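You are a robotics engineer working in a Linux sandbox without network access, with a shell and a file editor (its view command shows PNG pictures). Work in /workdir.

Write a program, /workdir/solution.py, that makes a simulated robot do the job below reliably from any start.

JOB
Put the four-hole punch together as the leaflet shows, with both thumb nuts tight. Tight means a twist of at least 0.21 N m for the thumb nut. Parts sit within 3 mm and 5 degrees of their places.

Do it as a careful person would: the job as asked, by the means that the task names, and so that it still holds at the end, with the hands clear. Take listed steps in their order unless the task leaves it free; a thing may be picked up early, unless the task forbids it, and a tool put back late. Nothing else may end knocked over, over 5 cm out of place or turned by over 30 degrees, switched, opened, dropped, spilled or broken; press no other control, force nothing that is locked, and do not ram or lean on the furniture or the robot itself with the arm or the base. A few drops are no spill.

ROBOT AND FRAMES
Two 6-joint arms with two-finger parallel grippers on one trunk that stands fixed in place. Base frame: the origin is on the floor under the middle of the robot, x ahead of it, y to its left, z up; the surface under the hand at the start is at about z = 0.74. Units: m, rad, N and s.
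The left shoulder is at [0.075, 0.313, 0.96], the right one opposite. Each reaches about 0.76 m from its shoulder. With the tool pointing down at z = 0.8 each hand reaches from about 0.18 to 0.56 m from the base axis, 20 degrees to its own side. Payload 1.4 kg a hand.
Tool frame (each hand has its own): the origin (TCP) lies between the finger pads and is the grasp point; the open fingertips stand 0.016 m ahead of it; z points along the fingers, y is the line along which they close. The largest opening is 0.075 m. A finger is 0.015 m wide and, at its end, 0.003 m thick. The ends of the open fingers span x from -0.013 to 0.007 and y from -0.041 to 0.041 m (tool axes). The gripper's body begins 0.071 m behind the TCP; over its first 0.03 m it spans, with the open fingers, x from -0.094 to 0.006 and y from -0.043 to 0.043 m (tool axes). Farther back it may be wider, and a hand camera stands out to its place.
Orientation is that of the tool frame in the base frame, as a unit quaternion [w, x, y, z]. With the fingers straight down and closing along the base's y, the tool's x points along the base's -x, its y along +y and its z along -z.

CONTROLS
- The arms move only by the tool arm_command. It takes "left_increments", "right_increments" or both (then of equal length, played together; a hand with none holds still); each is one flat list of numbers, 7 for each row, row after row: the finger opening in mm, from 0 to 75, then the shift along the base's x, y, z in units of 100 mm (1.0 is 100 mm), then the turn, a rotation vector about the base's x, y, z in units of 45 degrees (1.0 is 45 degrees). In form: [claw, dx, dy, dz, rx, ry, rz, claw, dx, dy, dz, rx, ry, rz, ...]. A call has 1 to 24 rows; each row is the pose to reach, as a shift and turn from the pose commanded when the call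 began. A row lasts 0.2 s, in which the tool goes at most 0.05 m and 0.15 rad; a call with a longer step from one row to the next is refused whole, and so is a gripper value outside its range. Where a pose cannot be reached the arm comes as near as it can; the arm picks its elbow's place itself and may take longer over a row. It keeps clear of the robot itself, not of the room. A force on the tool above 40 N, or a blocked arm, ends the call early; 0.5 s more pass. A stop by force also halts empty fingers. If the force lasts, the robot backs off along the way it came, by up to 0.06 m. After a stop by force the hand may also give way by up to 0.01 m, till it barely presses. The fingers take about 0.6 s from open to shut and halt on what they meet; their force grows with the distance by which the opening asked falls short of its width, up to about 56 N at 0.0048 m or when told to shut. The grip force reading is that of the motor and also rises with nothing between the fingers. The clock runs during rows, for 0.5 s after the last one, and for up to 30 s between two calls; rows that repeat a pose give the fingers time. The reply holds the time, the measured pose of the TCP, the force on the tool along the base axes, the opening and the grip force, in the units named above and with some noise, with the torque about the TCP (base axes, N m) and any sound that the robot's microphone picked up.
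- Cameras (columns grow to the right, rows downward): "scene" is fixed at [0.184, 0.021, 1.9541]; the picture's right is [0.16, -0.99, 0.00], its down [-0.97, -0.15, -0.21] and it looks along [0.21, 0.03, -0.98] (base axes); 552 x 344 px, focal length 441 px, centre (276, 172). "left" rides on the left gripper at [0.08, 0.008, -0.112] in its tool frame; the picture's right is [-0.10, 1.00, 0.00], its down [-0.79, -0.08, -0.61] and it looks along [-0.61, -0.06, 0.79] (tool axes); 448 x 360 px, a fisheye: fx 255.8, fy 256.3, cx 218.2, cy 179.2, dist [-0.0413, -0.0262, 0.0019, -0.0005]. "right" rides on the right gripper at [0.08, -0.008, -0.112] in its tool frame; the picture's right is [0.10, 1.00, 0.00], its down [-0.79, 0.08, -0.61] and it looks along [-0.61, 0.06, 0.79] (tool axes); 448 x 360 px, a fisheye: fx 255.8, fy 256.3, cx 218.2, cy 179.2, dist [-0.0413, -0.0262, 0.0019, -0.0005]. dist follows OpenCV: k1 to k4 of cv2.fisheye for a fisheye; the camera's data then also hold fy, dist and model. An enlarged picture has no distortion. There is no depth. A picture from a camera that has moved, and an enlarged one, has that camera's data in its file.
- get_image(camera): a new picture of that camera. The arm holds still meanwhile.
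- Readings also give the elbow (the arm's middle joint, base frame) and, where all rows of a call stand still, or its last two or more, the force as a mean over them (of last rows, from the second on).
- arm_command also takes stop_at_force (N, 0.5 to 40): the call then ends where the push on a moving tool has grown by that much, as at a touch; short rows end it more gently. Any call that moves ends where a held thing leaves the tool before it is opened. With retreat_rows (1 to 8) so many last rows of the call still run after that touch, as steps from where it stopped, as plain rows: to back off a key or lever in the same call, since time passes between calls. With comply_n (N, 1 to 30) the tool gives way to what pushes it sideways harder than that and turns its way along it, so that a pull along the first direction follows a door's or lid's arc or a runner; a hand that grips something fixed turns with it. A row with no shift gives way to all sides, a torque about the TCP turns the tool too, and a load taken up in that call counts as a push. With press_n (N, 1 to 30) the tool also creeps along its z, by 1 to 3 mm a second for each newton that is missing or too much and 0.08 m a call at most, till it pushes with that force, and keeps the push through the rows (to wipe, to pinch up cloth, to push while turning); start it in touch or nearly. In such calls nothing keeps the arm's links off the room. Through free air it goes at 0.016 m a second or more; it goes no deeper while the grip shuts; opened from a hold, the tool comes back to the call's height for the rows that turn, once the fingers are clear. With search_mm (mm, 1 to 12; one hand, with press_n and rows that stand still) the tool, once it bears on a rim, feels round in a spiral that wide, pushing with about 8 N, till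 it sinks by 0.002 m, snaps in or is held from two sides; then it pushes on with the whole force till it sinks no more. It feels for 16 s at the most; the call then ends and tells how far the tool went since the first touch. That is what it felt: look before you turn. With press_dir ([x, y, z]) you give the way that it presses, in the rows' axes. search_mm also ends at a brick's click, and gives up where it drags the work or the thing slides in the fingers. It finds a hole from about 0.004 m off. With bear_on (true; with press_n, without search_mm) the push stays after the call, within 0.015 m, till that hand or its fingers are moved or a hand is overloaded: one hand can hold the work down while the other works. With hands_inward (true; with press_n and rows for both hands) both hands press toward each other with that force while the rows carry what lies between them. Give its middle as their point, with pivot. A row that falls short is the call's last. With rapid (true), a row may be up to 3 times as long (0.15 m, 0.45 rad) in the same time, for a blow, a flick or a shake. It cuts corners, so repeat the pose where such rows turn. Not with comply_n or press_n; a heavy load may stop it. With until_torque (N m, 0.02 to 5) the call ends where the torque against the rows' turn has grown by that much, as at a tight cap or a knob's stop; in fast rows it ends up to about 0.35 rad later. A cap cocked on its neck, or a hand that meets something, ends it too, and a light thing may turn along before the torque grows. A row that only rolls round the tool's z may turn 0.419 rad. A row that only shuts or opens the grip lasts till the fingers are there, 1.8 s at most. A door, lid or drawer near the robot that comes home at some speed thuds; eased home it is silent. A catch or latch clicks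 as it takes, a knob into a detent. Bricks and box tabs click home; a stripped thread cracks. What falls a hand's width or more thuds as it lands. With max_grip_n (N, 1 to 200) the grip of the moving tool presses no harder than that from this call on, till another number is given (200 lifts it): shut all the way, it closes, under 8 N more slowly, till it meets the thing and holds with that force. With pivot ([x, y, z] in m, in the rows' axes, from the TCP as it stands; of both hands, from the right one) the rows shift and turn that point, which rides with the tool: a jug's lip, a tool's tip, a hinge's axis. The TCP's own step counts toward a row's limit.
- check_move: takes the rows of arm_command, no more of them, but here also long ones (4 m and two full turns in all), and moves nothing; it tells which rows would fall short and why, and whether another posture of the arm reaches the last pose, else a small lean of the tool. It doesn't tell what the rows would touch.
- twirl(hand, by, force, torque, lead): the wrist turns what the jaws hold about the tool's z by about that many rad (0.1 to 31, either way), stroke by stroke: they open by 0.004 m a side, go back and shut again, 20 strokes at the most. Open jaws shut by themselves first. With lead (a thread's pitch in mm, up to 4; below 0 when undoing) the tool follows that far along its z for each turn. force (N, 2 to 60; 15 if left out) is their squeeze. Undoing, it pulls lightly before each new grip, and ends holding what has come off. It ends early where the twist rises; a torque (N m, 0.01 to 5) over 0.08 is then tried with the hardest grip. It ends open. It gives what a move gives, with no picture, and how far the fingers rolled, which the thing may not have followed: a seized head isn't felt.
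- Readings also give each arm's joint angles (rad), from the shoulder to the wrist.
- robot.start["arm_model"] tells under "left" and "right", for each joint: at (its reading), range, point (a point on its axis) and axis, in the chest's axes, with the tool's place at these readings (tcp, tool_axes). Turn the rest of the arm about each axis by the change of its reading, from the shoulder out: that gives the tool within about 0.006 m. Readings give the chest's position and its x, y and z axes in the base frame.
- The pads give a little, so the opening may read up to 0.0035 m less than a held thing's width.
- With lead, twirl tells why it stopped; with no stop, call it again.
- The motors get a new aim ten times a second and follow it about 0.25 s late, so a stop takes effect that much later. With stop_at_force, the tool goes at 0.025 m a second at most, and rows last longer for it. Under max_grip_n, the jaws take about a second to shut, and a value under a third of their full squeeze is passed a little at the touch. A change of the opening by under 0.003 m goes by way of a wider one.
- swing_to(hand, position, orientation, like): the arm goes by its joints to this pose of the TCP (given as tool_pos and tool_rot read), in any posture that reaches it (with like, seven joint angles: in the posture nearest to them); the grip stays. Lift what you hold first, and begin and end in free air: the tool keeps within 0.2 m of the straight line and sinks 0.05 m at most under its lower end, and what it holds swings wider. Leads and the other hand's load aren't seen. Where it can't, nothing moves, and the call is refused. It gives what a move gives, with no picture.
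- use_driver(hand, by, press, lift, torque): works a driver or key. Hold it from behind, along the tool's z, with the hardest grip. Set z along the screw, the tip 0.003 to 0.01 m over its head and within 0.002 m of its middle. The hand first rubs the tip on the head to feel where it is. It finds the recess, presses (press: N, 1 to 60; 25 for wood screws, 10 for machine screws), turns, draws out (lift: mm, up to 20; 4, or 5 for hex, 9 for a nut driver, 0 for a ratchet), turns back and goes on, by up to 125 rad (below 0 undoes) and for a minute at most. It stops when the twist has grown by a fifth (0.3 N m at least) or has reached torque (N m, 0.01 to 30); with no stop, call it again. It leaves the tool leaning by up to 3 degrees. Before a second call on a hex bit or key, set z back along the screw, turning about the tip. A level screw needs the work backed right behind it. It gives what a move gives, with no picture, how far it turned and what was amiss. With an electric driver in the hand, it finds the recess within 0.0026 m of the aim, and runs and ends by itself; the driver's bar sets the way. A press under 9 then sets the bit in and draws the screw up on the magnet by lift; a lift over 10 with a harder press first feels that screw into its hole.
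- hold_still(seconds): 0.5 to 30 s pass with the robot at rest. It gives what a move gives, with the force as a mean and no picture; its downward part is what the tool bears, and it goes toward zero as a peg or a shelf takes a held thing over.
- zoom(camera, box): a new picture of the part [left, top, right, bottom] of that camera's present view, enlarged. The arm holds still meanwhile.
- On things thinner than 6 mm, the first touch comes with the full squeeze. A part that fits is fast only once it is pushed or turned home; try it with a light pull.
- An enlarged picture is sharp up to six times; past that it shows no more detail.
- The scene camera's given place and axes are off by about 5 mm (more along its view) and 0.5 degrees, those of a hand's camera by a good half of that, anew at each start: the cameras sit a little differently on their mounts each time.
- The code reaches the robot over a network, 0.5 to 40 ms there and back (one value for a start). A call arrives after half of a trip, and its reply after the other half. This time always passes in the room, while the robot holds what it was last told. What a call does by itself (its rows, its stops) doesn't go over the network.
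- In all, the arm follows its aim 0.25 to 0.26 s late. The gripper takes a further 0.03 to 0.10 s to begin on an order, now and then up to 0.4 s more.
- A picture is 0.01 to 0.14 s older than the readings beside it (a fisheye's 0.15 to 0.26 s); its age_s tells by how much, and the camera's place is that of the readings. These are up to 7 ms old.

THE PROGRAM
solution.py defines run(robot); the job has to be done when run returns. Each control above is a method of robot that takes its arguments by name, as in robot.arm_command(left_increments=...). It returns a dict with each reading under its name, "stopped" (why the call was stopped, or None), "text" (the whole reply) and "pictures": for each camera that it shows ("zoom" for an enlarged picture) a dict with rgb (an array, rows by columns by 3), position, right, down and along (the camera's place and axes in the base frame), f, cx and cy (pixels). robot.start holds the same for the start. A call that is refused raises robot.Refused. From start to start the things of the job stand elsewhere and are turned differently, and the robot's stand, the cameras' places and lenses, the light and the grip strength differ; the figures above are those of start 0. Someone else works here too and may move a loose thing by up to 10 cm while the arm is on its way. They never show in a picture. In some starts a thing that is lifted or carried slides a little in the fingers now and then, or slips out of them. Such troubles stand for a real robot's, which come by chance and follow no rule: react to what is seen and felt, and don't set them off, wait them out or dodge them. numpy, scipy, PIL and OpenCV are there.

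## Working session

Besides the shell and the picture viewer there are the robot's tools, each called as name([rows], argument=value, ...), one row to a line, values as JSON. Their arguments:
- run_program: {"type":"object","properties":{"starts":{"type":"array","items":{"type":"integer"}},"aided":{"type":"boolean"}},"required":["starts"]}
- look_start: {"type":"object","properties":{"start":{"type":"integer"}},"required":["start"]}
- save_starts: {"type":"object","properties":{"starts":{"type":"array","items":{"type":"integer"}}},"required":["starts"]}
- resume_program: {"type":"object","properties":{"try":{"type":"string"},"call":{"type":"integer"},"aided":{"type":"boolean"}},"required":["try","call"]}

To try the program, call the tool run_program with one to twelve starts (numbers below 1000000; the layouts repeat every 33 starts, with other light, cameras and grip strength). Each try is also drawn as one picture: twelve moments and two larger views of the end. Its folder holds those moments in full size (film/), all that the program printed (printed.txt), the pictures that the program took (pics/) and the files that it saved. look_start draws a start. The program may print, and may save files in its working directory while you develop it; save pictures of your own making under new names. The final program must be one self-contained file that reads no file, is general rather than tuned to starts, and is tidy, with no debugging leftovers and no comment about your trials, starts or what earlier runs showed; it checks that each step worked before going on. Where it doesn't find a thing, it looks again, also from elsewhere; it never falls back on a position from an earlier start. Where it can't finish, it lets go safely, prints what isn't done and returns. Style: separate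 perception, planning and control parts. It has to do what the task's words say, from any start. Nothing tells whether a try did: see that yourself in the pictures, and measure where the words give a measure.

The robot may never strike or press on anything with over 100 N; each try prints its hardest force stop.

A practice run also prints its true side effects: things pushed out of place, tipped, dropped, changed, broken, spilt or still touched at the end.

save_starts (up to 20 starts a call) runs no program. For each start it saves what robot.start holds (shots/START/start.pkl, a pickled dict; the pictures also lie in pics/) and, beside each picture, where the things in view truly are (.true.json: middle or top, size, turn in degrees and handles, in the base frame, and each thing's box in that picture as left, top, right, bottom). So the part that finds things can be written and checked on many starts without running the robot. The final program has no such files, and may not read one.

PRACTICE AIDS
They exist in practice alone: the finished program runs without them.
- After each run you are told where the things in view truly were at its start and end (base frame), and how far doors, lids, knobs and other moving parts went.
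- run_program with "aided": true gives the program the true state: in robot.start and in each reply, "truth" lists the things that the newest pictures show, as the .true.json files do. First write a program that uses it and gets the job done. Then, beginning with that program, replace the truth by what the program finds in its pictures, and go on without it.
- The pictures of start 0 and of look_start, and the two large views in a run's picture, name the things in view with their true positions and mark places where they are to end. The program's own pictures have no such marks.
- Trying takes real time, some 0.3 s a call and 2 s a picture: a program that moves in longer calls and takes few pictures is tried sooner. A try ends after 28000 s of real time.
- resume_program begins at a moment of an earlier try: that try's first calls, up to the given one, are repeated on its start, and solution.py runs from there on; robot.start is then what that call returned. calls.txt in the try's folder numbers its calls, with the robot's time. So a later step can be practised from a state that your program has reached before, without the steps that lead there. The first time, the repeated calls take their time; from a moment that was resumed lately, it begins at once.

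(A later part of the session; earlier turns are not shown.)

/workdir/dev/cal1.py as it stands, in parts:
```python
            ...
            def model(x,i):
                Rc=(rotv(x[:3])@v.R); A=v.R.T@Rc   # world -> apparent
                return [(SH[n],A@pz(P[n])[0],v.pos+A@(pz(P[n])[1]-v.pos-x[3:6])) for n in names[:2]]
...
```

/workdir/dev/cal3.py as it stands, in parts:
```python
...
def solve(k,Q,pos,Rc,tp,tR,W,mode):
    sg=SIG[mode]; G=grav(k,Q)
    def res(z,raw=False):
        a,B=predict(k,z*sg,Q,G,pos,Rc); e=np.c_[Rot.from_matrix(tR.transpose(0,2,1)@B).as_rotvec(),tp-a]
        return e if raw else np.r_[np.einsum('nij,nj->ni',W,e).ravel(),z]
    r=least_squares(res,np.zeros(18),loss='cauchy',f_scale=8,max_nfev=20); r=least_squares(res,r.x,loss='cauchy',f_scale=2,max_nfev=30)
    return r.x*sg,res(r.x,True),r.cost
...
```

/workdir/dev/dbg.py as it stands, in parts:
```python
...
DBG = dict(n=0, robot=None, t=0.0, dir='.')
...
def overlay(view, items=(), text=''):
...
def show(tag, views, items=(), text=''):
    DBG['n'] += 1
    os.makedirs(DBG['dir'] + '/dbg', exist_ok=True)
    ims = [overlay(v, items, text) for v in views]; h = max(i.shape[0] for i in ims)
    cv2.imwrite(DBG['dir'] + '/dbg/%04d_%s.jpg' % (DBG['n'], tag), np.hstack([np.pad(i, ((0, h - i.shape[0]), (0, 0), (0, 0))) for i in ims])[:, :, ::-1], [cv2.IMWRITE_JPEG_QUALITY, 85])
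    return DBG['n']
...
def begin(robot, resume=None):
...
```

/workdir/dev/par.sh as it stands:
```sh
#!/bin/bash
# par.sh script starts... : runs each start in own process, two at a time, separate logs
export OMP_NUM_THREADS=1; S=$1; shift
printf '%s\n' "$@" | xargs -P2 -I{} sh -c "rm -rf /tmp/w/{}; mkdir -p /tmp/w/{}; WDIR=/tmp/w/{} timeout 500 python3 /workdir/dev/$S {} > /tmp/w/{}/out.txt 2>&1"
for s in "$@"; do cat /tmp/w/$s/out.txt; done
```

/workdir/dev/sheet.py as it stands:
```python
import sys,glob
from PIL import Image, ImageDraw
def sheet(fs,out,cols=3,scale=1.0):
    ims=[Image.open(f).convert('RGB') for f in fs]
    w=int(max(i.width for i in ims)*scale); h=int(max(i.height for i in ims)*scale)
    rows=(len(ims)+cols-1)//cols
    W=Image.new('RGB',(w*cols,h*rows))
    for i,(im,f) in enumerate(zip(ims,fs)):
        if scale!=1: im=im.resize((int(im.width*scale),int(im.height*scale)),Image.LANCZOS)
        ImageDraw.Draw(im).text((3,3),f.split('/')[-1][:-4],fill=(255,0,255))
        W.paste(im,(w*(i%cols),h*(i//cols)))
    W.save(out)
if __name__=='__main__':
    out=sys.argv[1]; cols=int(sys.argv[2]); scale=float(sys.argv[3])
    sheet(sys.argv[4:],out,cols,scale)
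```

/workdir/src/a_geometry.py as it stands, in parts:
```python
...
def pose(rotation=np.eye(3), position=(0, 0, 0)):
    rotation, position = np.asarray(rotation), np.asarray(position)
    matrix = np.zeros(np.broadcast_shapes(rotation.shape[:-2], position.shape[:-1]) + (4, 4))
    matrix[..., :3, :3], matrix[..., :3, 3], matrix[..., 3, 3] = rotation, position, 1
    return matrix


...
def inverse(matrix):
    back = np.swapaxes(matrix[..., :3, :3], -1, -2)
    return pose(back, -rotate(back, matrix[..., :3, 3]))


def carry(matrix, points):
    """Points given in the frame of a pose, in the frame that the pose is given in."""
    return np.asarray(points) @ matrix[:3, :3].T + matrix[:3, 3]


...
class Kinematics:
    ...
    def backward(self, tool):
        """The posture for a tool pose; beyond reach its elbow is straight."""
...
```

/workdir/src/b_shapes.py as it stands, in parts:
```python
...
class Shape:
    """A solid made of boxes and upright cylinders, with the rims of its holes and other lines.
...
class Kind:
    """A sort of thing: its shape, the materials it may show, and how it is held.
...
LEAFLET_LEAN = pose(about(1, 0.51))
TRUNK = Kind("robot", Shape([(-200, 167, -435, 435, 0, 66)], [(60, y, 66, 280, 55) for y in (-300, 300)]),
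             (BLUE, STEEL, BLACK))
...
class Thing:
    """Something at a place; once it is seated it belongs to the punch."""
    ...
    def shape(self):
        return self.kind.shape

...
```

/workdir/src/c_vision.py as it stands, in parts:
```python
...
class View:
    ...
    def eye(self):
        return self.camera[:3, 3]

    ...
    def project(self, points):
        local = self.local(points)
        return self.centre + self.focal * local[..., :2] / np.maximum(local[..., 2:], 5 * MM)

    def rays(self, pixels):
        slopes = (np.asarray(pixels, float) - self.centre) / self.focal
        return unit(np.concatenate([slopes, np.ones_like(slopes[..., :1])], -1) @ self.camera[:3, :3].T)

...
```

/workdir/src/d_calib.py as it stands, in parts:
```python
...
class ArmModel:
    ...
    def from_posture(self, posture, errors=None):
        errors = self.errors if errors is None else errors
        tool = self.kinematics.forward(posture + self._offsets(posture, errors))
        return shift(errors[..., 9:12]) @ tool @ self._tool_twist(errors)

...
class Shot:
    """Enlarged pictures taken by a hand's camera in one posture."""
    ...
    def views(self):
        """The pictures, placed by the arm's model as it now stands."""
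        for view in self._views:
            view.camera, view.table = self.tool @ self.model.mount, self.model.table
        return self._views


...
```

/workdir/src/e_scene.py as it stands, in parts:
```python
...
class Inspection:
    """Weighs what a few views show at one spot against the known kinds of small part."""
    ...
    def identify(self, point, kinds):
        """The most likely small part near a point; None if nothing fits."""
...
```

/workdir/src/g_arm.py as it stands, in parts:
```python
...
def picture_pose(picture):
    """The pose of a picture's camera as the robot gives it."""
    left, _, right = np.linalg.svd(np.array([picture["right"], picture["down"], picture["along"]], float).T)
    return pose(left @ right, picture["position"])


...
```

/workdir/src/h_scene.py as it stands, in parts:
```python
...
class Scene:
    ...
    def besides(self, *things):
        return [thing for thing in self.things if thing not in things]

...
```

View /workdir/start0/pics/000_scene.png

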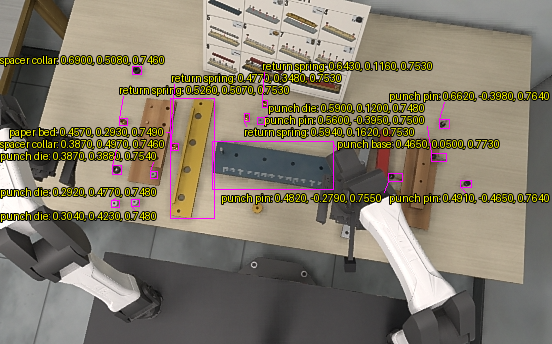

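```bash
cd /workdir; cat > dev/close.py <<'EOF'
import sys; sys.path.insert(0,'/workdir/dev'); import lib
from sol import *
class R: pass
def load(run,tag='survey'):
    D=pickle.load(open('/workdir/runs/%s/dbg/ck_%s.pkl'%(run,tag),'rb')); r=R(); r.start=D['start']; r.Refused=Exception
    return begin(r,(run,tag))[1]
if __name__=='__main__':
    s=int(sys.argv[1]); run='021_start%d'%s; scene=load(run); C=pickle.load(open('/workdir/runs/%s/dbg/close.pkl'%run,'rb'))
    for side,i,post,op,pics,truth,tool in C:
        arm=[a for a in scene.arms if a.side==side][0]; t=scene.things[i]; DBG['robot'].truth=truth
        if not t.kind.small: continue
        V=Shot(arm.model,post,op,pics).views(); I=Inspection(V,scene.besides(t))
        b=carry(t.place,[0,0,t.shape.cylinders[-1,2:4].mean()])
        g=I.identify(b,[t.kind])
        n=show('c',V,[g.thing] if g else [],'%s p%.0f'%(t.kind.name,np.degrees(np.arccos(-tool[2,2]))))
        print(s,n,t.kind.name,'tilt %.0f'%np.degrees(t.tilt),' | '.join('t%.0f %.0f c%.2f e%.2f' % (np.degrees(g.thing.tilt), g.evidence, g.colour, g.edges) for g in I.ranking[:3]), (g.thing.middle-t.middle)*1e3 if g else None)
EOF
dev/par.sh close.py 0 2 16 18; python3 dev/sheet.py /tmp/w/a.png 5 0.7 /tmp/w/0/dbg/*.jpg; python3 dev/sheet.py /tmp/w/b.png 5 0.7 /tmp/w/2/dbg/*.jpg
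```

```text
0 1 die tilt 0 t0 294 c0.60 e0.56 | t179 181 c0.59 e0.37 [ 2.8  0.5 -2.1]
0 2 die tilt 5 t1 328 c0.57 e0.66 | t179 205 c0.44 e0.49 [ 5.2 -0.2 -5. ]
0 3 die tilt 0 t0 259 c0.44 e0.56 | t179 143 c0.42 e0.39 [-0.4 -1.  -0.6]
0 4 die tilt 0 t0 307 c0.56 e0.59 | t179 179 c0.54 e0.40 [ 1.7  2.6 -3.8]
0 5 collar tilt 0 t1 617 c0.95 e0.72 [ 2.8  1.1 -2.8]
0 6 collar tilt 0 t0 451 c0.93 e0.70 [ 1.1 -0.4 -3.2]
0 7 thumb nut tilt 0 t0 860 c0.96 e0.75 | t179 803 c0.99 e0.50 [ 3.  -3.5 -2. ]
0 8 spring tilt 0 t87 290 c0.70 e0.76 | t94 268 c0.69 e0.76 | t1 246 c0.73 e0.79 [ 7.1  1.4 -7. ]
0 9 spring tilt 0 t0 263 c0.74 e0.77 [ 2.8  2.5 -2.6]
0 10 spring tilt 0 t87 287 c0.68 e0.78 | t89 256 c0.66 e0.75 | t1 240 c0.61 e0.66 [ 3.4 -1.9 -0.9]
0 11 spring tilt 0 t88 311 c0.72 e0.80 | t89 304 c0.68 e0.79 | t1 237 c0.68 e0.79 [ 2.3  0.3 -1.1]
0 12 thumb nut tilt 0 t180 787 c0.98 e0.54 | t1 766 c0.96 e0.79 [2.2 3.7 0.5]
0 13 pin tilt 180 t180 413 c0.75 e0.65 | t0 49 c0.11 e0.40 [ 0.1 -0.9 -2.7]
0 14 pin tilt 0 t1 255 c0.59 e0.57 | t180 -250 c-0.50 e0.21 [ 1.2 -2.6 -3.9]
0 15 pin tilt 70 t67 369 c0.42 e0.69 | t68 356 c0.40 e0.68 | t79 350 c0.45 e0.68 [1.5 0.7 0.9]
2 1 die tilt 0 t1 306 c0.56 e0.61 | t179 172 c0.56 e0.40 [ 2.8 -5.  -2.9]
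2 2 die tilt 0 t0 304 c0.55 e0.59 | t180 179 c0.54 e0.42 [ 4.2 -2.7 -0.2]
2 3 die tilt 87 t86 268 c0.60 e0.67 | t100 255 c0.54 e0.59 | t94 236 c0.53 e0.61 [-2.7 -5.   0.2]
2 4 collar tilt 0 t1 593 c0.93 e0.66 [ 2.8  0.7 -2.1]
2 5 collar tilt 0 t0 538 c0.83 e0.65 [ 3.6 -1.7 -1.5]
2 6 spring tilt 0 t1 293 c0.73 e0.75 [ 4.3  0.9 -2.4]
2 7 spring tilt 0 t0 283 c0.64 e0.73 [ 4.5 -4.1 -1.8]
2 8 spring tilt 0 t1 335 c0.75 e0.78 [ 6.5 -0.2 -2.5]
2 9 spring tilt 0 t0 332 c0.71 e0.76 [ 0.4 -4.7 -2.7]
2 10 die tilt 0 t1 314 c0.64 e0.55 | t179 169 c0.57 e0.37 [ 2.5  4.9 -3.4]
2 11 thumb nut tilt 14 t180 325 c0.31 e0.49 | t0 305 c0.28 e0.57 | t125 301 c0.61 e0.55 [2.3 1.5 0.5]
2 12 thumb nut tilt 0 t178 795 c0.99 e0.50 | t1 793 c0.94 e0.74 [ 3.1 -2.4  0.8]
2 13 pin tilt 0 t0 337 c0.55 e0.58 | t180 -194 c-0.25 e0.17 [-0.8  1.2 -1.6]
2 14 pin tilt 0 t0 323 c0.53 e0.51 | t180 -302 c-0.50 e0.19 [-0.5  1.2 -1. ]
2 15 pin tilt 0 t0 347 c0.60 e0.57 | t180 -226 c-0.49 e0.22 [ 2.2  2.9 -1. ]
2 16 pin tilt 0 t1 295 c0.47 e0.54 | t180 -283 c-0.50 e0.19 [-3.5 -1.6  1.3]
16 1 die tilt 0 t1 192 c0.28 e0.60 | t87 131 c0.33 e0.42 | t92 122 c0.24 e0.44 [-1.3 -1.4 -2.5]
16 2 collar tilt 0 t0 553 c0.97 e0.75 [ 4.4 -0.8 -4.6]
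16 3 die tilt 0 t0 -177 c-0.10 e0.01 | t180 -222 c-0.07 e0.01 None
16 4 die tilt 0 t1 235 c0.45 e0.52 | t180 66 c0.33 e0.32 [-1.7  5.6  3.8]
16 5 die tilt 0 t95 303 c0.39 e0.68 | t95 292 c0.39 e0.66 | t95 291 c0.38 e0.67 [0.1 4.5 2.4]
16 6 collar tilt 0 t0 30 c0.18 e0.02 None
16 7 thumb nut tilt 0 t1 859 c0.93 e0.73 | t180 696 c0.96 e0.47 [ 2.4  1.9 -1.1]
16 8 thumb nut tilt 180 t0 782 c0.88 e0.76 | t180 667 c0.88 e0.48 [-3.8 -1.7 -6.5]
16 9 spring tilt 0 t0 284 c0.67 e0.76 [-1.   2.9 -5.6]
16 10 spring tilt 0 t0 -22 c0.00 e0.02 None
16 11 spring tilt 0 t1 344 c0.67 e0.78 [ 4.   3.9 -2.3]
16 12 spring tilt 0 t0 312 c0.77 e0.78 [0.1 0.8 2. ]
16 13 pin tilt 0 t0 274 c0.67 e0.63 | t180 -197 c-0.37 e0.18 [ 1.4 -0.1 -3.1]
16 14 pin tilt 0 t0 327 c0.42 e0.60 | t180 -272 c-0.51 e0.25 [ 1.2 -2.8 -1.3]
16 15 pin tilt 0 t0 293 c0.41 e0.64 | t180 -209 c-0.64 e0.27 [ 1.4 -4.8 -6.2]
16 16 pin tilt 0 t1 343 c0.63 e0.67 | t180 -149 c0.08 e0.26 [-0.7 -1.4 -2.2]
18 1 die tilt 0 t0 262 c0.44 e0.56 | t179 140 c0.39 e0.37 [-0.5 -2.8 -0.6]
18 2 die tilt 0 t1 249 c0.51 e0.57 | t179 163 c0.44 e0.39 [ 1.9  0.5 -2.7]
18 3 die tilt 0 t0 260 c0.45 e0.58 | t179 124 c0.37 e0.40 [ 5.8 -0.2 -5. ]
18 4 collar tilt 24 t23 519 c0.88 e0.72 | t0 321 c0.67 e0.38 | t17 240 c0.40 e0.50 [-0.5 -0.1 -0.4]
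18 5 collar tilt 0 t0 568 c0.97 e0.71 [ 1.9 -1.9 -2.4]
18 6 spring tilt 0 t1 312 c0.75 e0.80 [ 1.9  0.9 -2.1]
18 7 spring tilt 92 t90 218 c0.52 e0.77 | t0 172 c0.40 e0.50 | t93 152 c0.53 e0.80 [-3.4 -2.5 -0.7]
18 8 spring tilt 0 t0 302 c0.68 e0.72 [-1.6 -2.  -2. ]
18 9 spring tilt 0 t85 226 c0.72 e0.76 | t1 197 c0.60 e0.69 | t98 151 c0.73 e0.76 [ 8.  -3.4 -6.9]
18 10 die tilt 0 t0 152 c0.26 e0.46 | t85 67 c0.34 e0.31 | t90 60 c0.28 e0.28 [-3.2 -1.3  0.1]
18 11 thumb nut tilt 0 t1 879 c0.94 e0.72 | t179 664 c0.96 e0.41 [-1.7 -2.8 -2.7]
18 12 thumb nut tilt 4 t0 811 c0.94 e0.69 | t179 700 c0.98 e0.41 [ 3.9  3.  -2.5]
18 13 pin tilt 0 t0 230 c0.49 e0.52 | t180 -286 c-0.49 e0.18 [-1.2 -0.1 -3.7]
18 14 pin tilt 0 t1 333 c0.54 e0.56 | t179 -218 c-0.49 e0.23 [-0.1  0.7 -1.8]
18 15 pin tilt 0 t0 340 c0.51 e0.56 | t180 -257 c-0.50 e0.22 [ 0.3  0.9 -1.2]
18 16 pin tilt 0 t0 236 c0.49 e0.56 | t179 -275 c-0.49 e0.21 [ 1.9 -0.8 -3.7]
```

View /tmp/w/a.png

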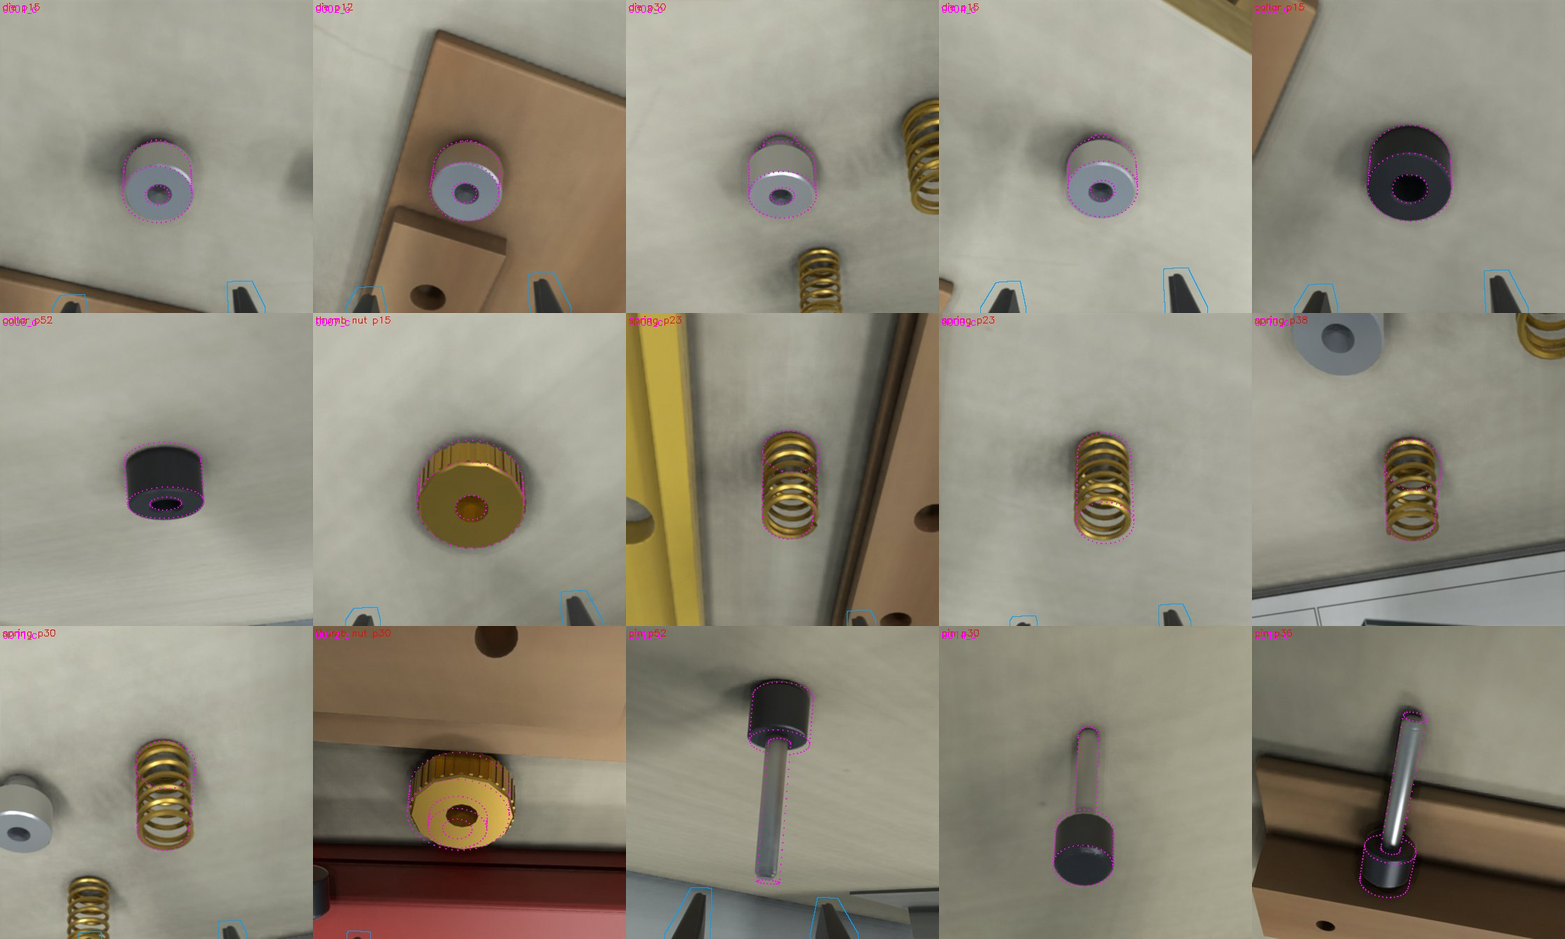

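```bash
cd /workdir; python3 dev/sheet.py /tmp/w/b.png 4 0.7 /tmp/w/16/dbg/*.jpg; python3 -c "
from PIL import Image
print(Image.open('/tmp/w/a.png').size, Image.open('/tmp/w/b.png').size)"
```

```text
(1565, 939) (1252, 1252)
```

View /tmp/w/b.png

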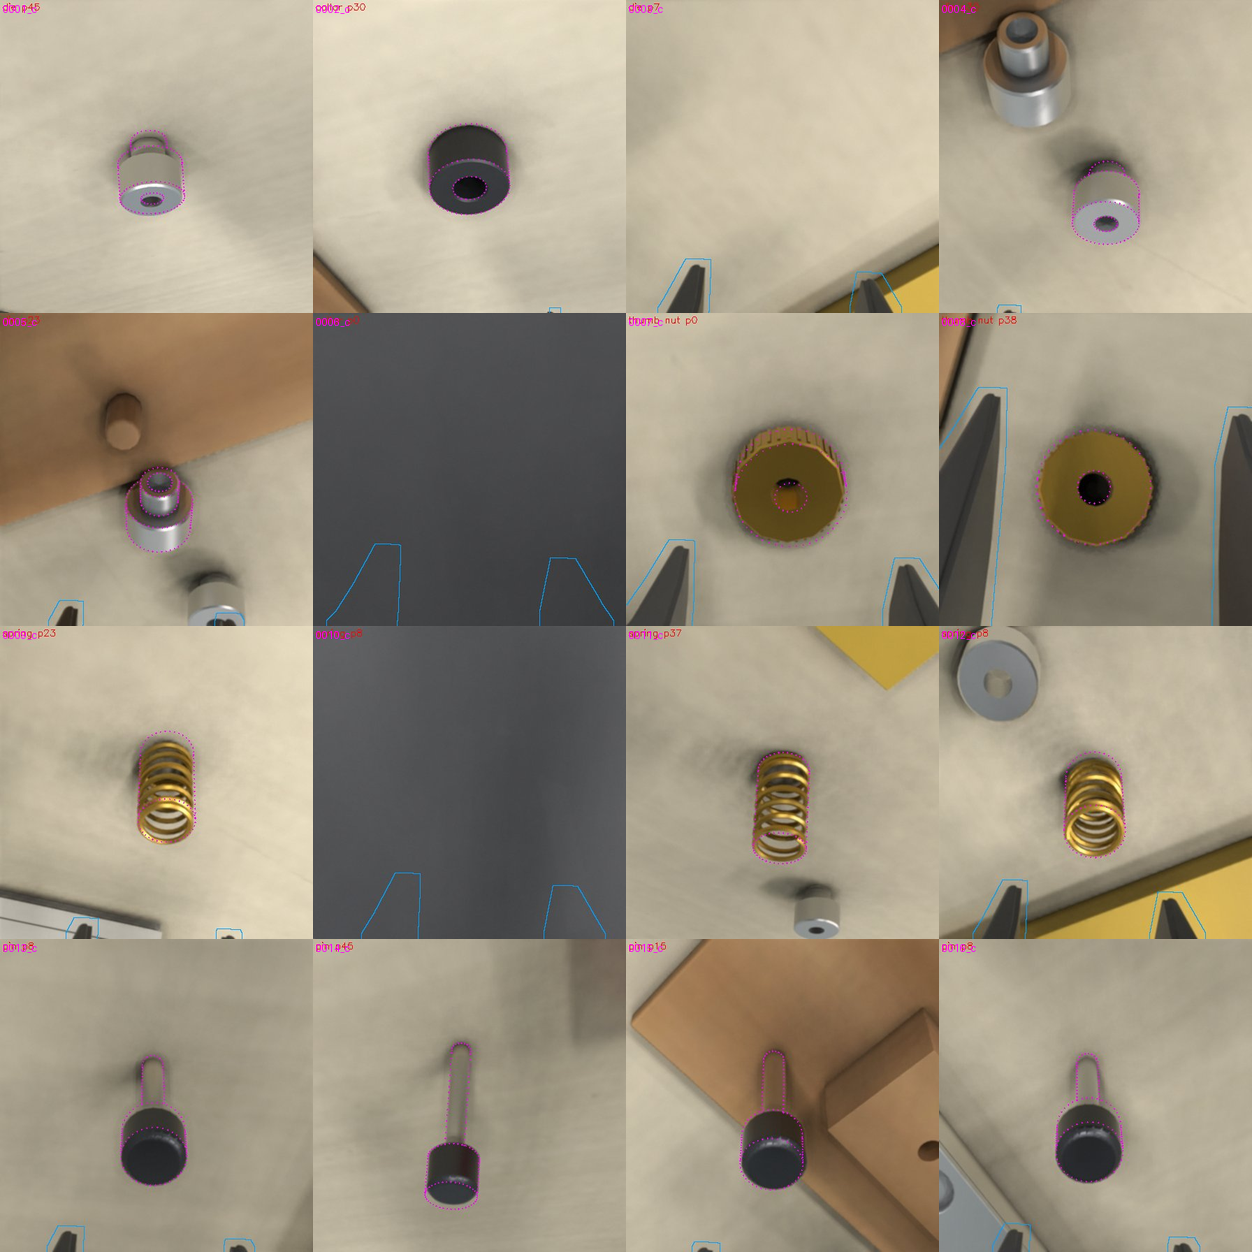

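```bash
cd /workdir; grep -E "thing|stopped|reply|no move" runs/021_start16/log.txt | cut -c1-200 | head -50; cat > /tmp/t.py <<'EOF'
import sys; sys.path.insert(0,'/workdir/dev'); import lib, close
from sol import *
s=16;run='021_start%d'%s; scene=close.load(run); C=pickle.load(open('/workdir/runs/%s/dbg/close.pkl'%run,'rb'))
for side,i,post,op,pics,truth,tool in C:
    arm=[a for a in scene.arms if a.side==side][0]; t=scene.things[i]
    print(side,t.kind.name,t.middle*1e3,np.degrees(post),'cam',(arm.model.from_posture(post)@arm.model.mount)[:3,3]*1e3,'%.0f'%pics[0]['rgb'].mean())
EOF
python3 /tmp/t.py
```

```text
   70   50  108 thing robot [-16.5   0.  880. ] yaw 0 tilt 0
   70   50  108 thing base [ 377.7 -211.6  772.5] yaw 170 tilt 0
   70   50  108 thing paper bed [347.7  -7.1 749.2] yaw 1 tilt 0
   70   50  108 thing handle bar [ 500.9 -548.3  750. ] yaw -3 tilt 0
   70   50  108 thing guide bar [ 370.9 -494.1  748. ] yaw -0 tilt 0
   70   50  108 thing pin rack [ 387.3 -633.5  753.5] yaw 0 tilt 0
   70   50  108 thing die rack [385.6 119.  751. ] yaw -0 tilt 0
   70   50  108 thing leaflet [ 716.2 -259.2  868.9] yaw 11 tilt 29
   70   50  108 thing collar [440.9 226.8 746.6] yaw -0 tilt 0
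   70   50  108 thing thumb nut [ 378.6 -418.5  746.1] yaw 0 tilt 0
   70   50  108 thing die [366.8 -82.8 748.3] yaw 0 tilt 0
   70   50  108 thing spring [ 536.9 -105.5  756.8] yaw -0 tilt 0
   70   50  108 thing pin [ 459.8 -346.   764.3] yaw -0 tilt 0
   70   50  108 thing pin [ 637.9 -623.1  764.2] yaw -0 tilt 0
   70   50  108 thing spring [201.1 -90.1 755. ] yaw -0 tilt 0
   70   50  108 thing spring [561.9  32.2 753.9] yaw 0 tilt 0
   70   50  108 thing collar [184.  105.1 747.5] yaw -0 tilt 0
   70   50  108 thing die [604.   87.9 749.2] yaw 0 tilt 0
   70   50  108 thing pin [ 295.8 -655.4  769.2] yaw -0 tilt 0
   70   50  108 thing pin [ 250.1 -434.9  764.7] yaw 0 tilt 0
   70   50  108 thing die [338.8 216.4 748.4] yaw 0 tilt 0
   70   50  108 thing die [338.5 173.7 748.6] yaw 0 tilt 0
   70   50  108 thing spring [268.2 -70.  753.3] yaw 0 tilt 0
   70   50  108 thing thumb nut [ 397.7 -718.1  751.4] yaw 0 tilt 180
left die [604.   87.9 749.2] [-21.8  51.1  65.    7.8   0.4  -4.7] cam [472.1 156.  834.1] 184
left collar [440.9 226.8 746.6] [-12.8  23.4 107.5   8.3   2.4  -3. ] cam [311.8 260.7 865.6] 187
right die [366.8 -82.8 748.3] [37.2 31.3 89.1 34.7 -0.8  5.6] cam [ 311.7 -159.5  913.2] 182
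right die [338.8 216.4 748.4] [63.2 58.5 43.5 30.7 -3.5 -7.4] cam [284.2  96.9 869.7] 161
right die [338.5 173.7 748.6] [61.1 56.3 46.  37.8 -2.6 -5.8] cam [287.8  64.1 884.5] 129
right paper bed [347.7  -7.1 749.2] [ 62.6  25.7 110.1  15.7 -21.5 112.6] cam [359.4  -3.7 941.2] 123
right collar [184.  105.1 747.5] [ 69.4  43.   71.   48.4  -2.8 -73.8] cam [105.5  93.4 920.2] 73
right guide bar [ 370.9 -494.1  748. ] [-31.5  30.1  92.2  33.8   1.3  26. ] cam [ 276.1 -504.4  909.2] 152
right thumb nut [ 378.6 -418.5  746.1] [-20.   31.7  91.1  39.6  -2.1   3.5] cam [ 299.4 -411.6  918.6] 147
right thumb nut [ 397.7 -718.1  751.4] [ -67.1   59.2   54.9   40.    34.2 -108. ] cam [ 385.5 -708.8  948. ] 118
right spring [ 536.9 -105.5  756.8] [22.7 45.1 64.9 29.4 -1.3 -4.2] cam [ 430.3 -163.9  891.5] 181
right spring [201.1 -90.1 755. ] [ 56.    8.  121.5  27.5  -7.3 -48.4] cam [ 109.4 -118.7  916.9] 82
right spring [561.9  32.2 753.9] [34.3 53.6 54.8 16.6 -1.3 -3.6] cam [455.1 -56.5 857.2] 155
right spring [268.2 -70.  753.3] [ 50.3  19.6 106.8  28.9  -0.8   4.3] cam [ 231.2 -156.8  915.2] 153
right pin [ 459.8 -346.   764.3] [-6.6 32.8 79.1 42.6 -1.3  1.9] cam [ 363.7 -357.8  942.1] 144
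right pin [ 637.9 -623.1  764.2] [-30.6  62.9  34.1  20.    2.4   0.3] cam [ 502.5 -575.6  867.1] 148
right pin [ 295.8 -655.4  769.2] [-57.7  33.3  77.6  37.    0.2   4.6] cam [ 216.7 -581.4  933.3] 120
right pin [ 250.1 -434.9  764.7] [-37.6   1.6 122.   31.9  -1.7  -3. ] cam [ 168.4 -389.5  941. ] 151
right handle bar [ 500.9 -548.3  750. ] [-31.6  46.7  64.3  31.5   8.1  21.9] cam [ 381.1 -553.4  882. ] 117
```

```bash
cd /workdir; ls runs/021_start16 runs/021_start16/film; ls runs/021_start16/pics | wc -l; ls runs/*.png 2>/dev/null | tail -3
```

```text
runs/021_start16:
calls.txt
dbg
film
film.png
log.txt
pics
printed.txt
solution.py

runs/021_start16/film:
00_0s.png
01_11s.png
02_23s.png
03_34s.png
04_44s.png
05_56s.png
06_105s.png
07_121s.png
08_137s.png
09_158s.png
10_177s.png
11_192s.png
144
```

View /workdir/runs/021_start16/film.png

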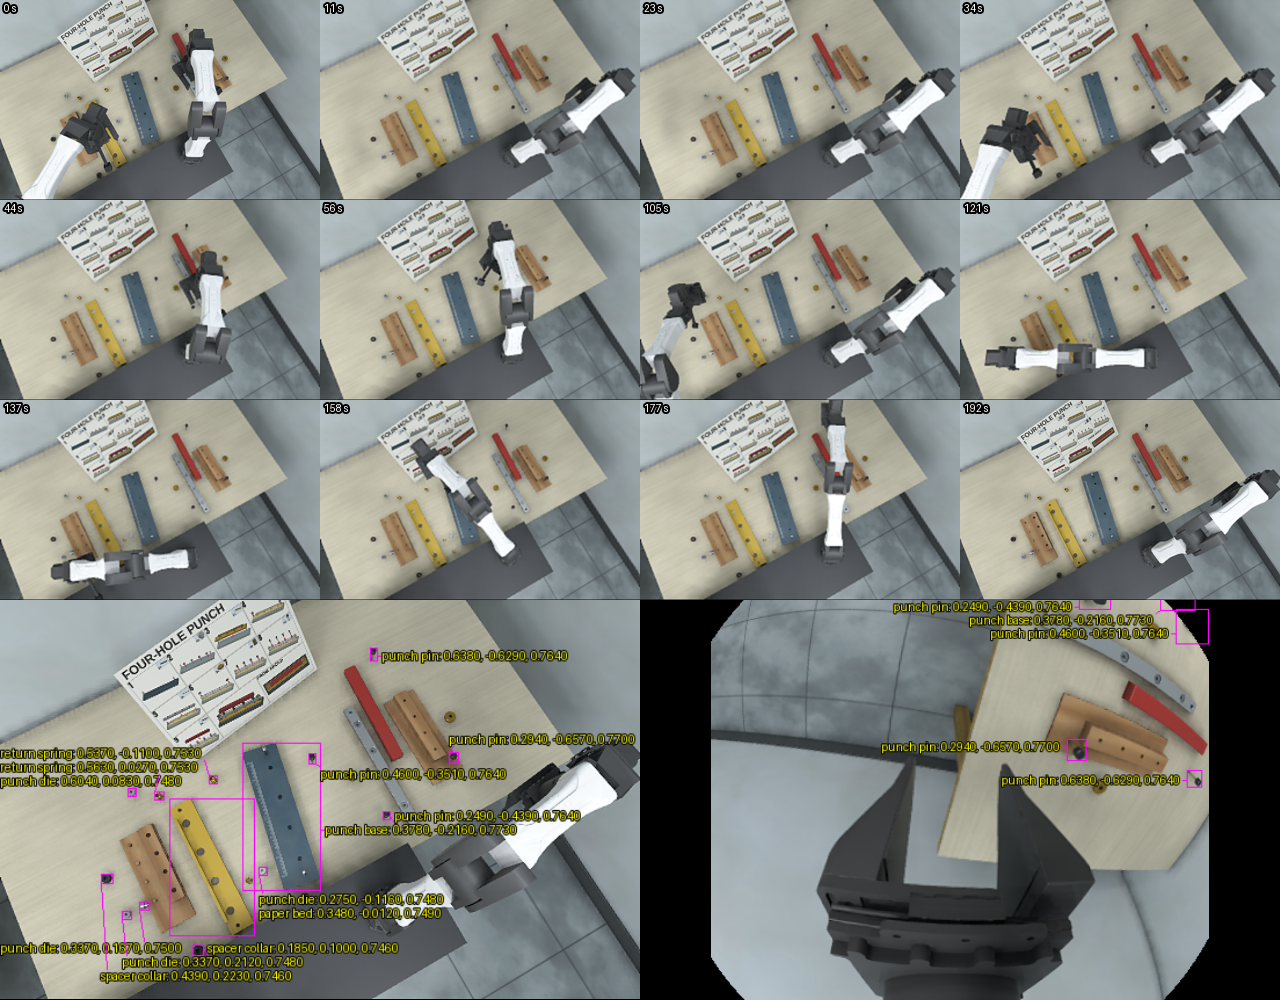

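```bash
cd /workdir; sed -n 1,12p runs/021_start16/calls.txt | cut -c1-200; ls runs/021_start16/pics | head -8; python3 dev/sheet.py /tmp/w/a.png 8 0.42 $(ls runs/021_start16/pics/*zoom*.png | head -50)
```

```text
1 2.3 s swing_to
2 3.6 s swing_to
3 4.9 s swing_to
4 5.8 s arm_command
5 6.9 s hold_still
6 6.9 s zoom
7 8.0 s arm_command
8 9.1 s hold_still
9 9.1 s zoom
10 9.2 s zoom
11 10.1 s swing_to
12 11.2 s hold_still
000_left.json
000_left.png
000_right.json
000_right.png
000_scene.json
000_scene.png
007_zoom.json
007_zoom.png
```

View /tmp/w/a.png

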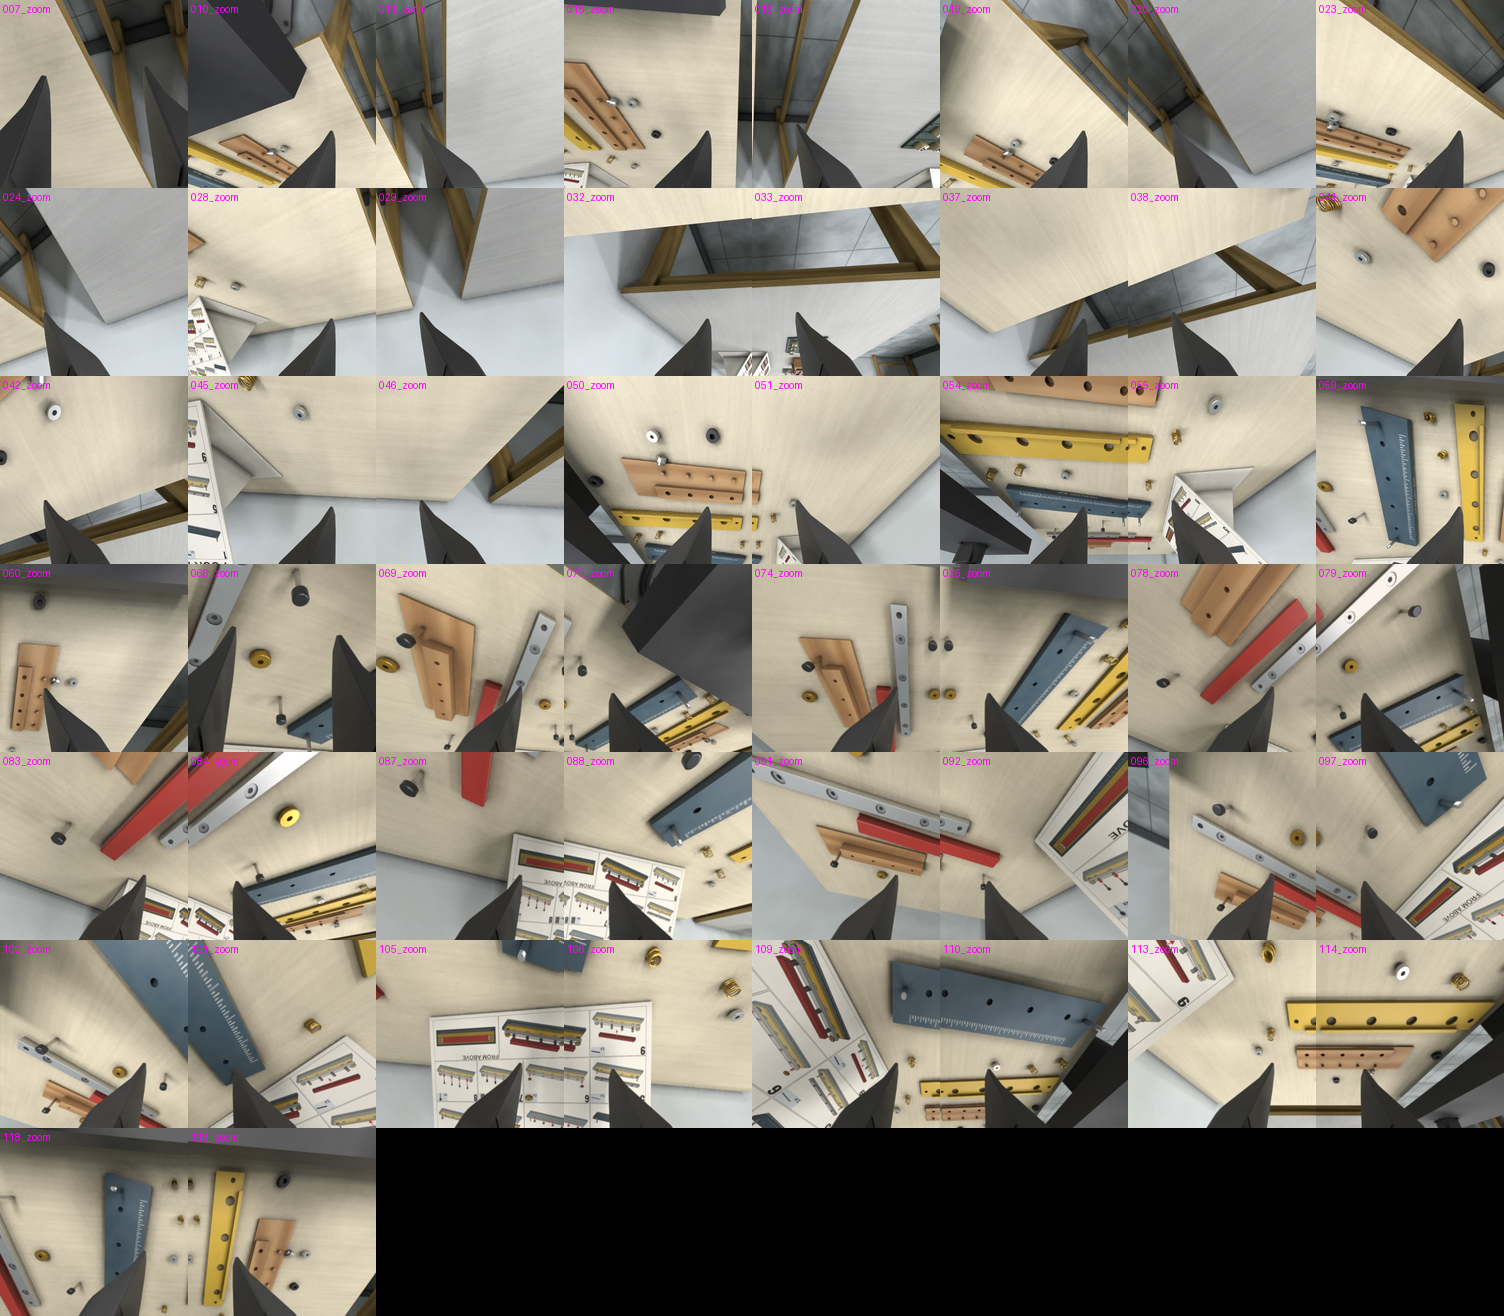

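```bash
cd /workdir; cat > dev/trunk.py <<'EOF'
import sys,glob,json; sys.path.insert(0,'/workdir/dev'); import lib, close
from sol import *
from PIL import Image
def shots(run,scene):
    out={}
    for f in sorted(glob.glob('/workdir/runs/%s/pics/*_zoom.json'%run)):
        n=int(f.split('/')[-1][:3]); p=json.load(open(f)); p['rgb']=np.array(Image.open(f[:-4]+'png').convert('RGB'))
        if n>121: break
        arm=scene.arms[n>62]; read=picture_pose(p)@inverse(arm.given_mount)
        out[n]=Shot(arm.model,arm.kinematics.backward(read),.075,[p]).views()[0]
    return out
if __name__=='__main__':
    run='021_start16'; scene=close.load(run); V=shots(run,scene)
    box=eval(sys.argv[1]); K=Kind('x',Shape([box]),())
    ims=[overlay(V[n],[Thing(K,pose())],str(n)) for n in (10,15,54,59,70,75,79,113,114,109,110,118)]
    cv2.imwrite('/tmp/w/a.png',np.vstack([np.hstack(ims[i:i+4]) for i in (0,4,8)])[:,:,::-1])
EOF
python3 dev/trunk.py "(-200,160,-420,420,833,893)"
```

```text
(no output)
```

View /tmp/w/a.png

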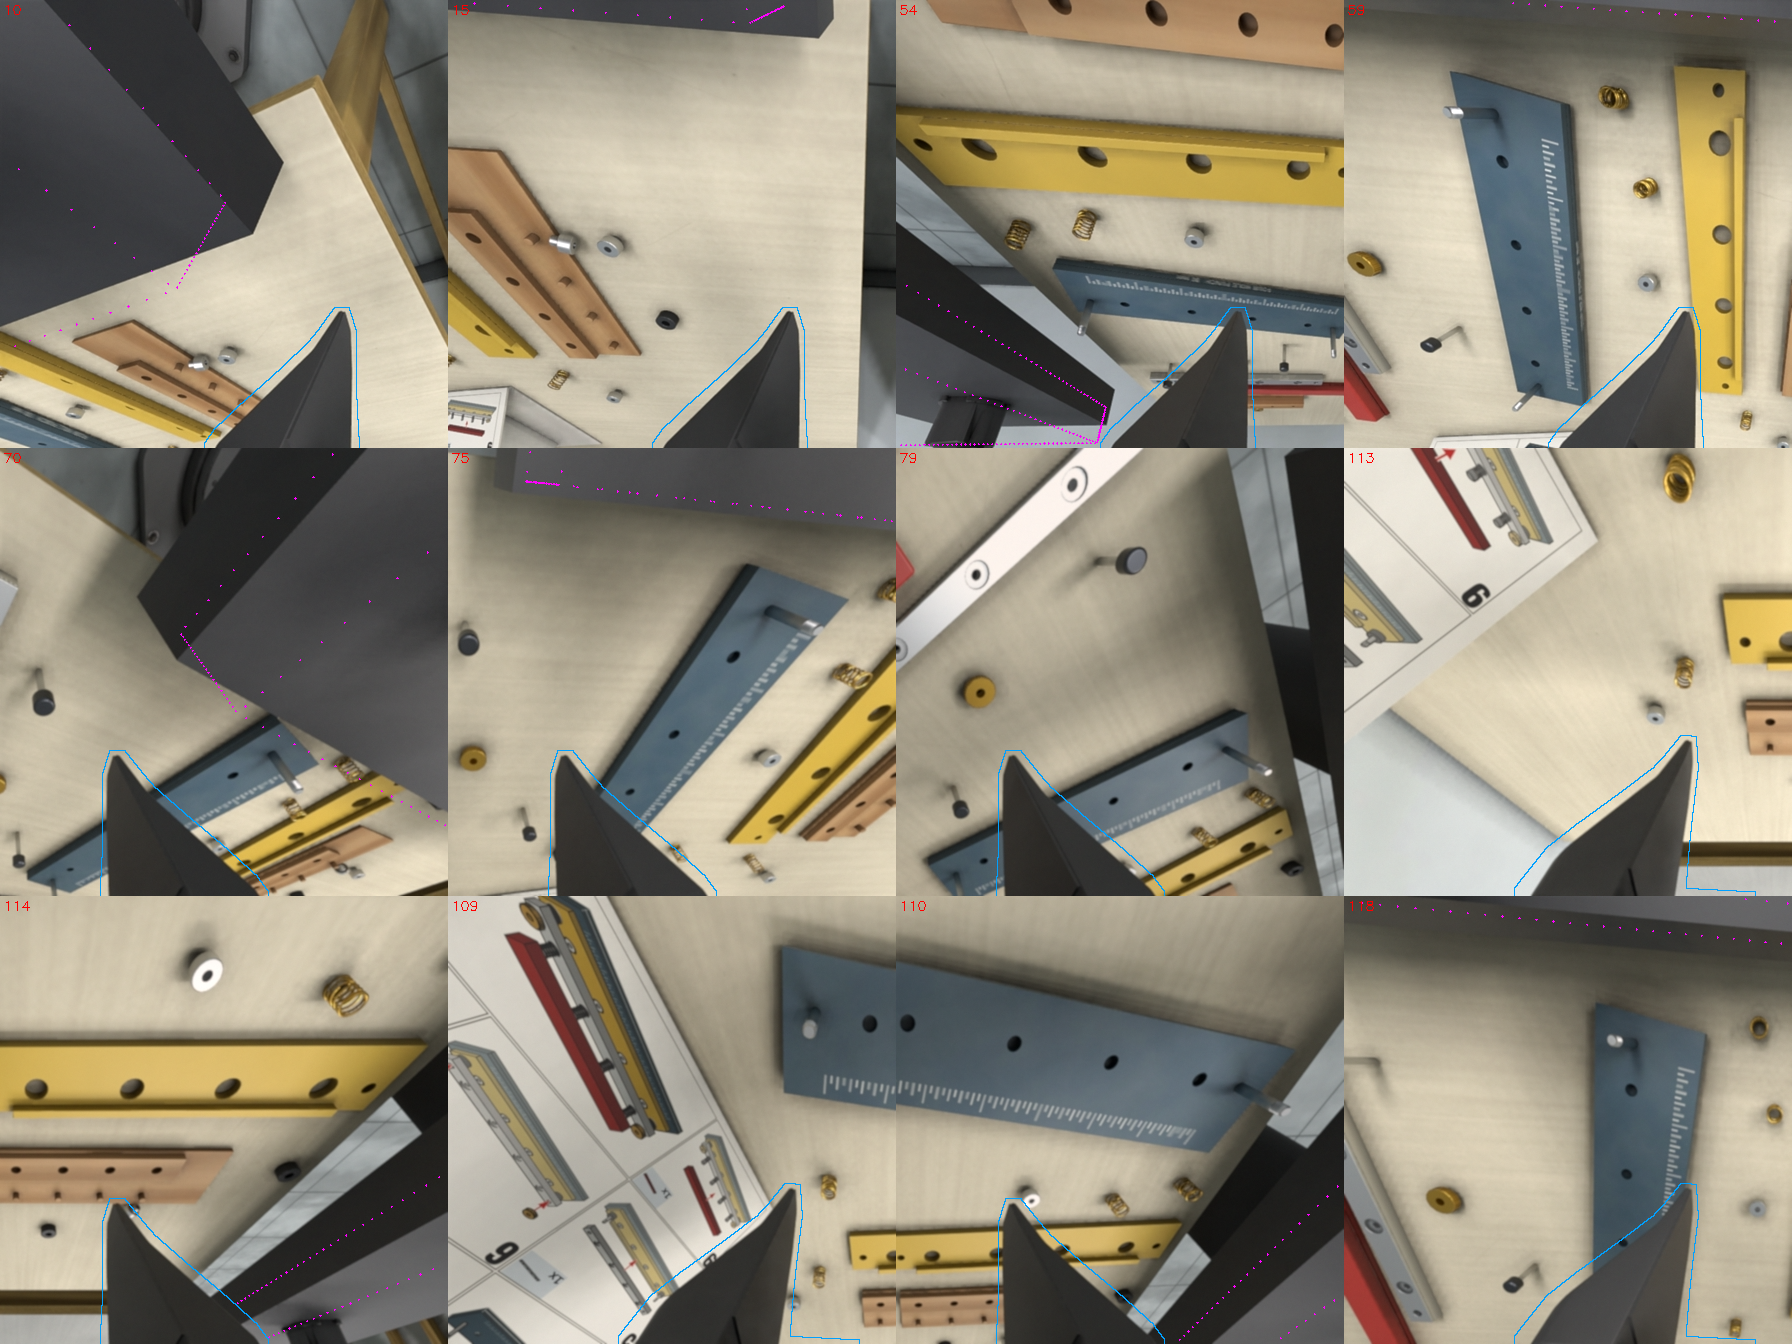

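```bash
cd /workdir; cat > /tmp/t.py <<'EOF'
import sys; sys.path.insert(0,'/workdir/dev'); import lib, close, trunk
from sol import *
run='021_start16'; scene=close.load(run); V=trunk.shots(run,scene)
def tri(obs):
    A=np.zeros((3,3)); b=np.zeros(3)
    for n,p in obs:
        d=V[n].rays(np.array(p,float)); M=np.eye(3)-np.outer(d,d); A+=M; b+=M@V[n].eye
    x=np.linalg.solve(A,b); print(x*1e3,[np.round(V[n].project(x)-p,0) for n,p in obs])
tri([(70,(177,212)),(54,(211,425))]); tri([(70,(177,212)),(75,(66,44))]);tri([(70,(138,148)),(54,(218,389)),(75,(46,42))])
tri([(10,(252,235)),(15,(372,37))]); tri([(10,(283,163)),(15,(385,20))])
EOF
python3 /tmp/t.py
```

```text
[ 163.4 -432.   861.7] [array([-1.,  1.]), array([-0., -0.])]
[ 163.9 -428.7  857.6] [array([ 1., -0.]), array([-0.,  1.])]
[ 163.4 -430.1  797.8] [array([0., 2.]), array([ 1., -0.]), array([-0., -4.])]
[166.4 438.2 860.2] [array([-1., -0.]), array([1., 1.])]
[166.9 437.4 794.6] [array([-0., -0.]), array([0., 0.])]
```

```bash
cd /workdir; sed -i 's/Shape(\[(-200, 167, -435, 435, 0, 66)\], \[(60, y, 66, 280, 55)/Shape([(-200, 167, -437, 437, 56, 122)], [(60, y, 122, 280, 55)/' src/b_shapes.py; grep -n "^TRUNK" src/b_shapes.py; cat > /tmp/t.py <<'EOF'
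import sys; sys.path.insert(0,'/workdir/dev'); import lib, close
from sol import *
ims=[]
for s,idx in ((16,(1,4,5,2,14,7)),(0,(3,6,13,15,12,9))):
    C=[c for c in pickle.load(open('/workdir/runs/021_start%d/dbg/close.pkl'%s,'rb'))]; scene=close.load('021_start%d'%s)
    C=[c for c in C if scene.things[c[1]].kind.small]
    for i in idx:
        im=C[i-1][4][0]['rgb']; h=im.shape[0]; ims.append(cv2.resize(im[110:390,90:370],None,fx=1.6,fy=1.6,interpolation=cv2.INTER_CUBIC))
cv2.imwrite('/tmp/w/a.png',np.vstack([np.hstack(ims[i:i+4]) for i in (0,4,8)])[:,:,::-1])
EOF
python3 /tmp/t.py
```

```text
176:TRUNK = Kind("robot", Shape([(-200, 167, -437, 437, 56, 122)], [(60, y, 122, 280, 55) for y in (-300, 300)]),
```

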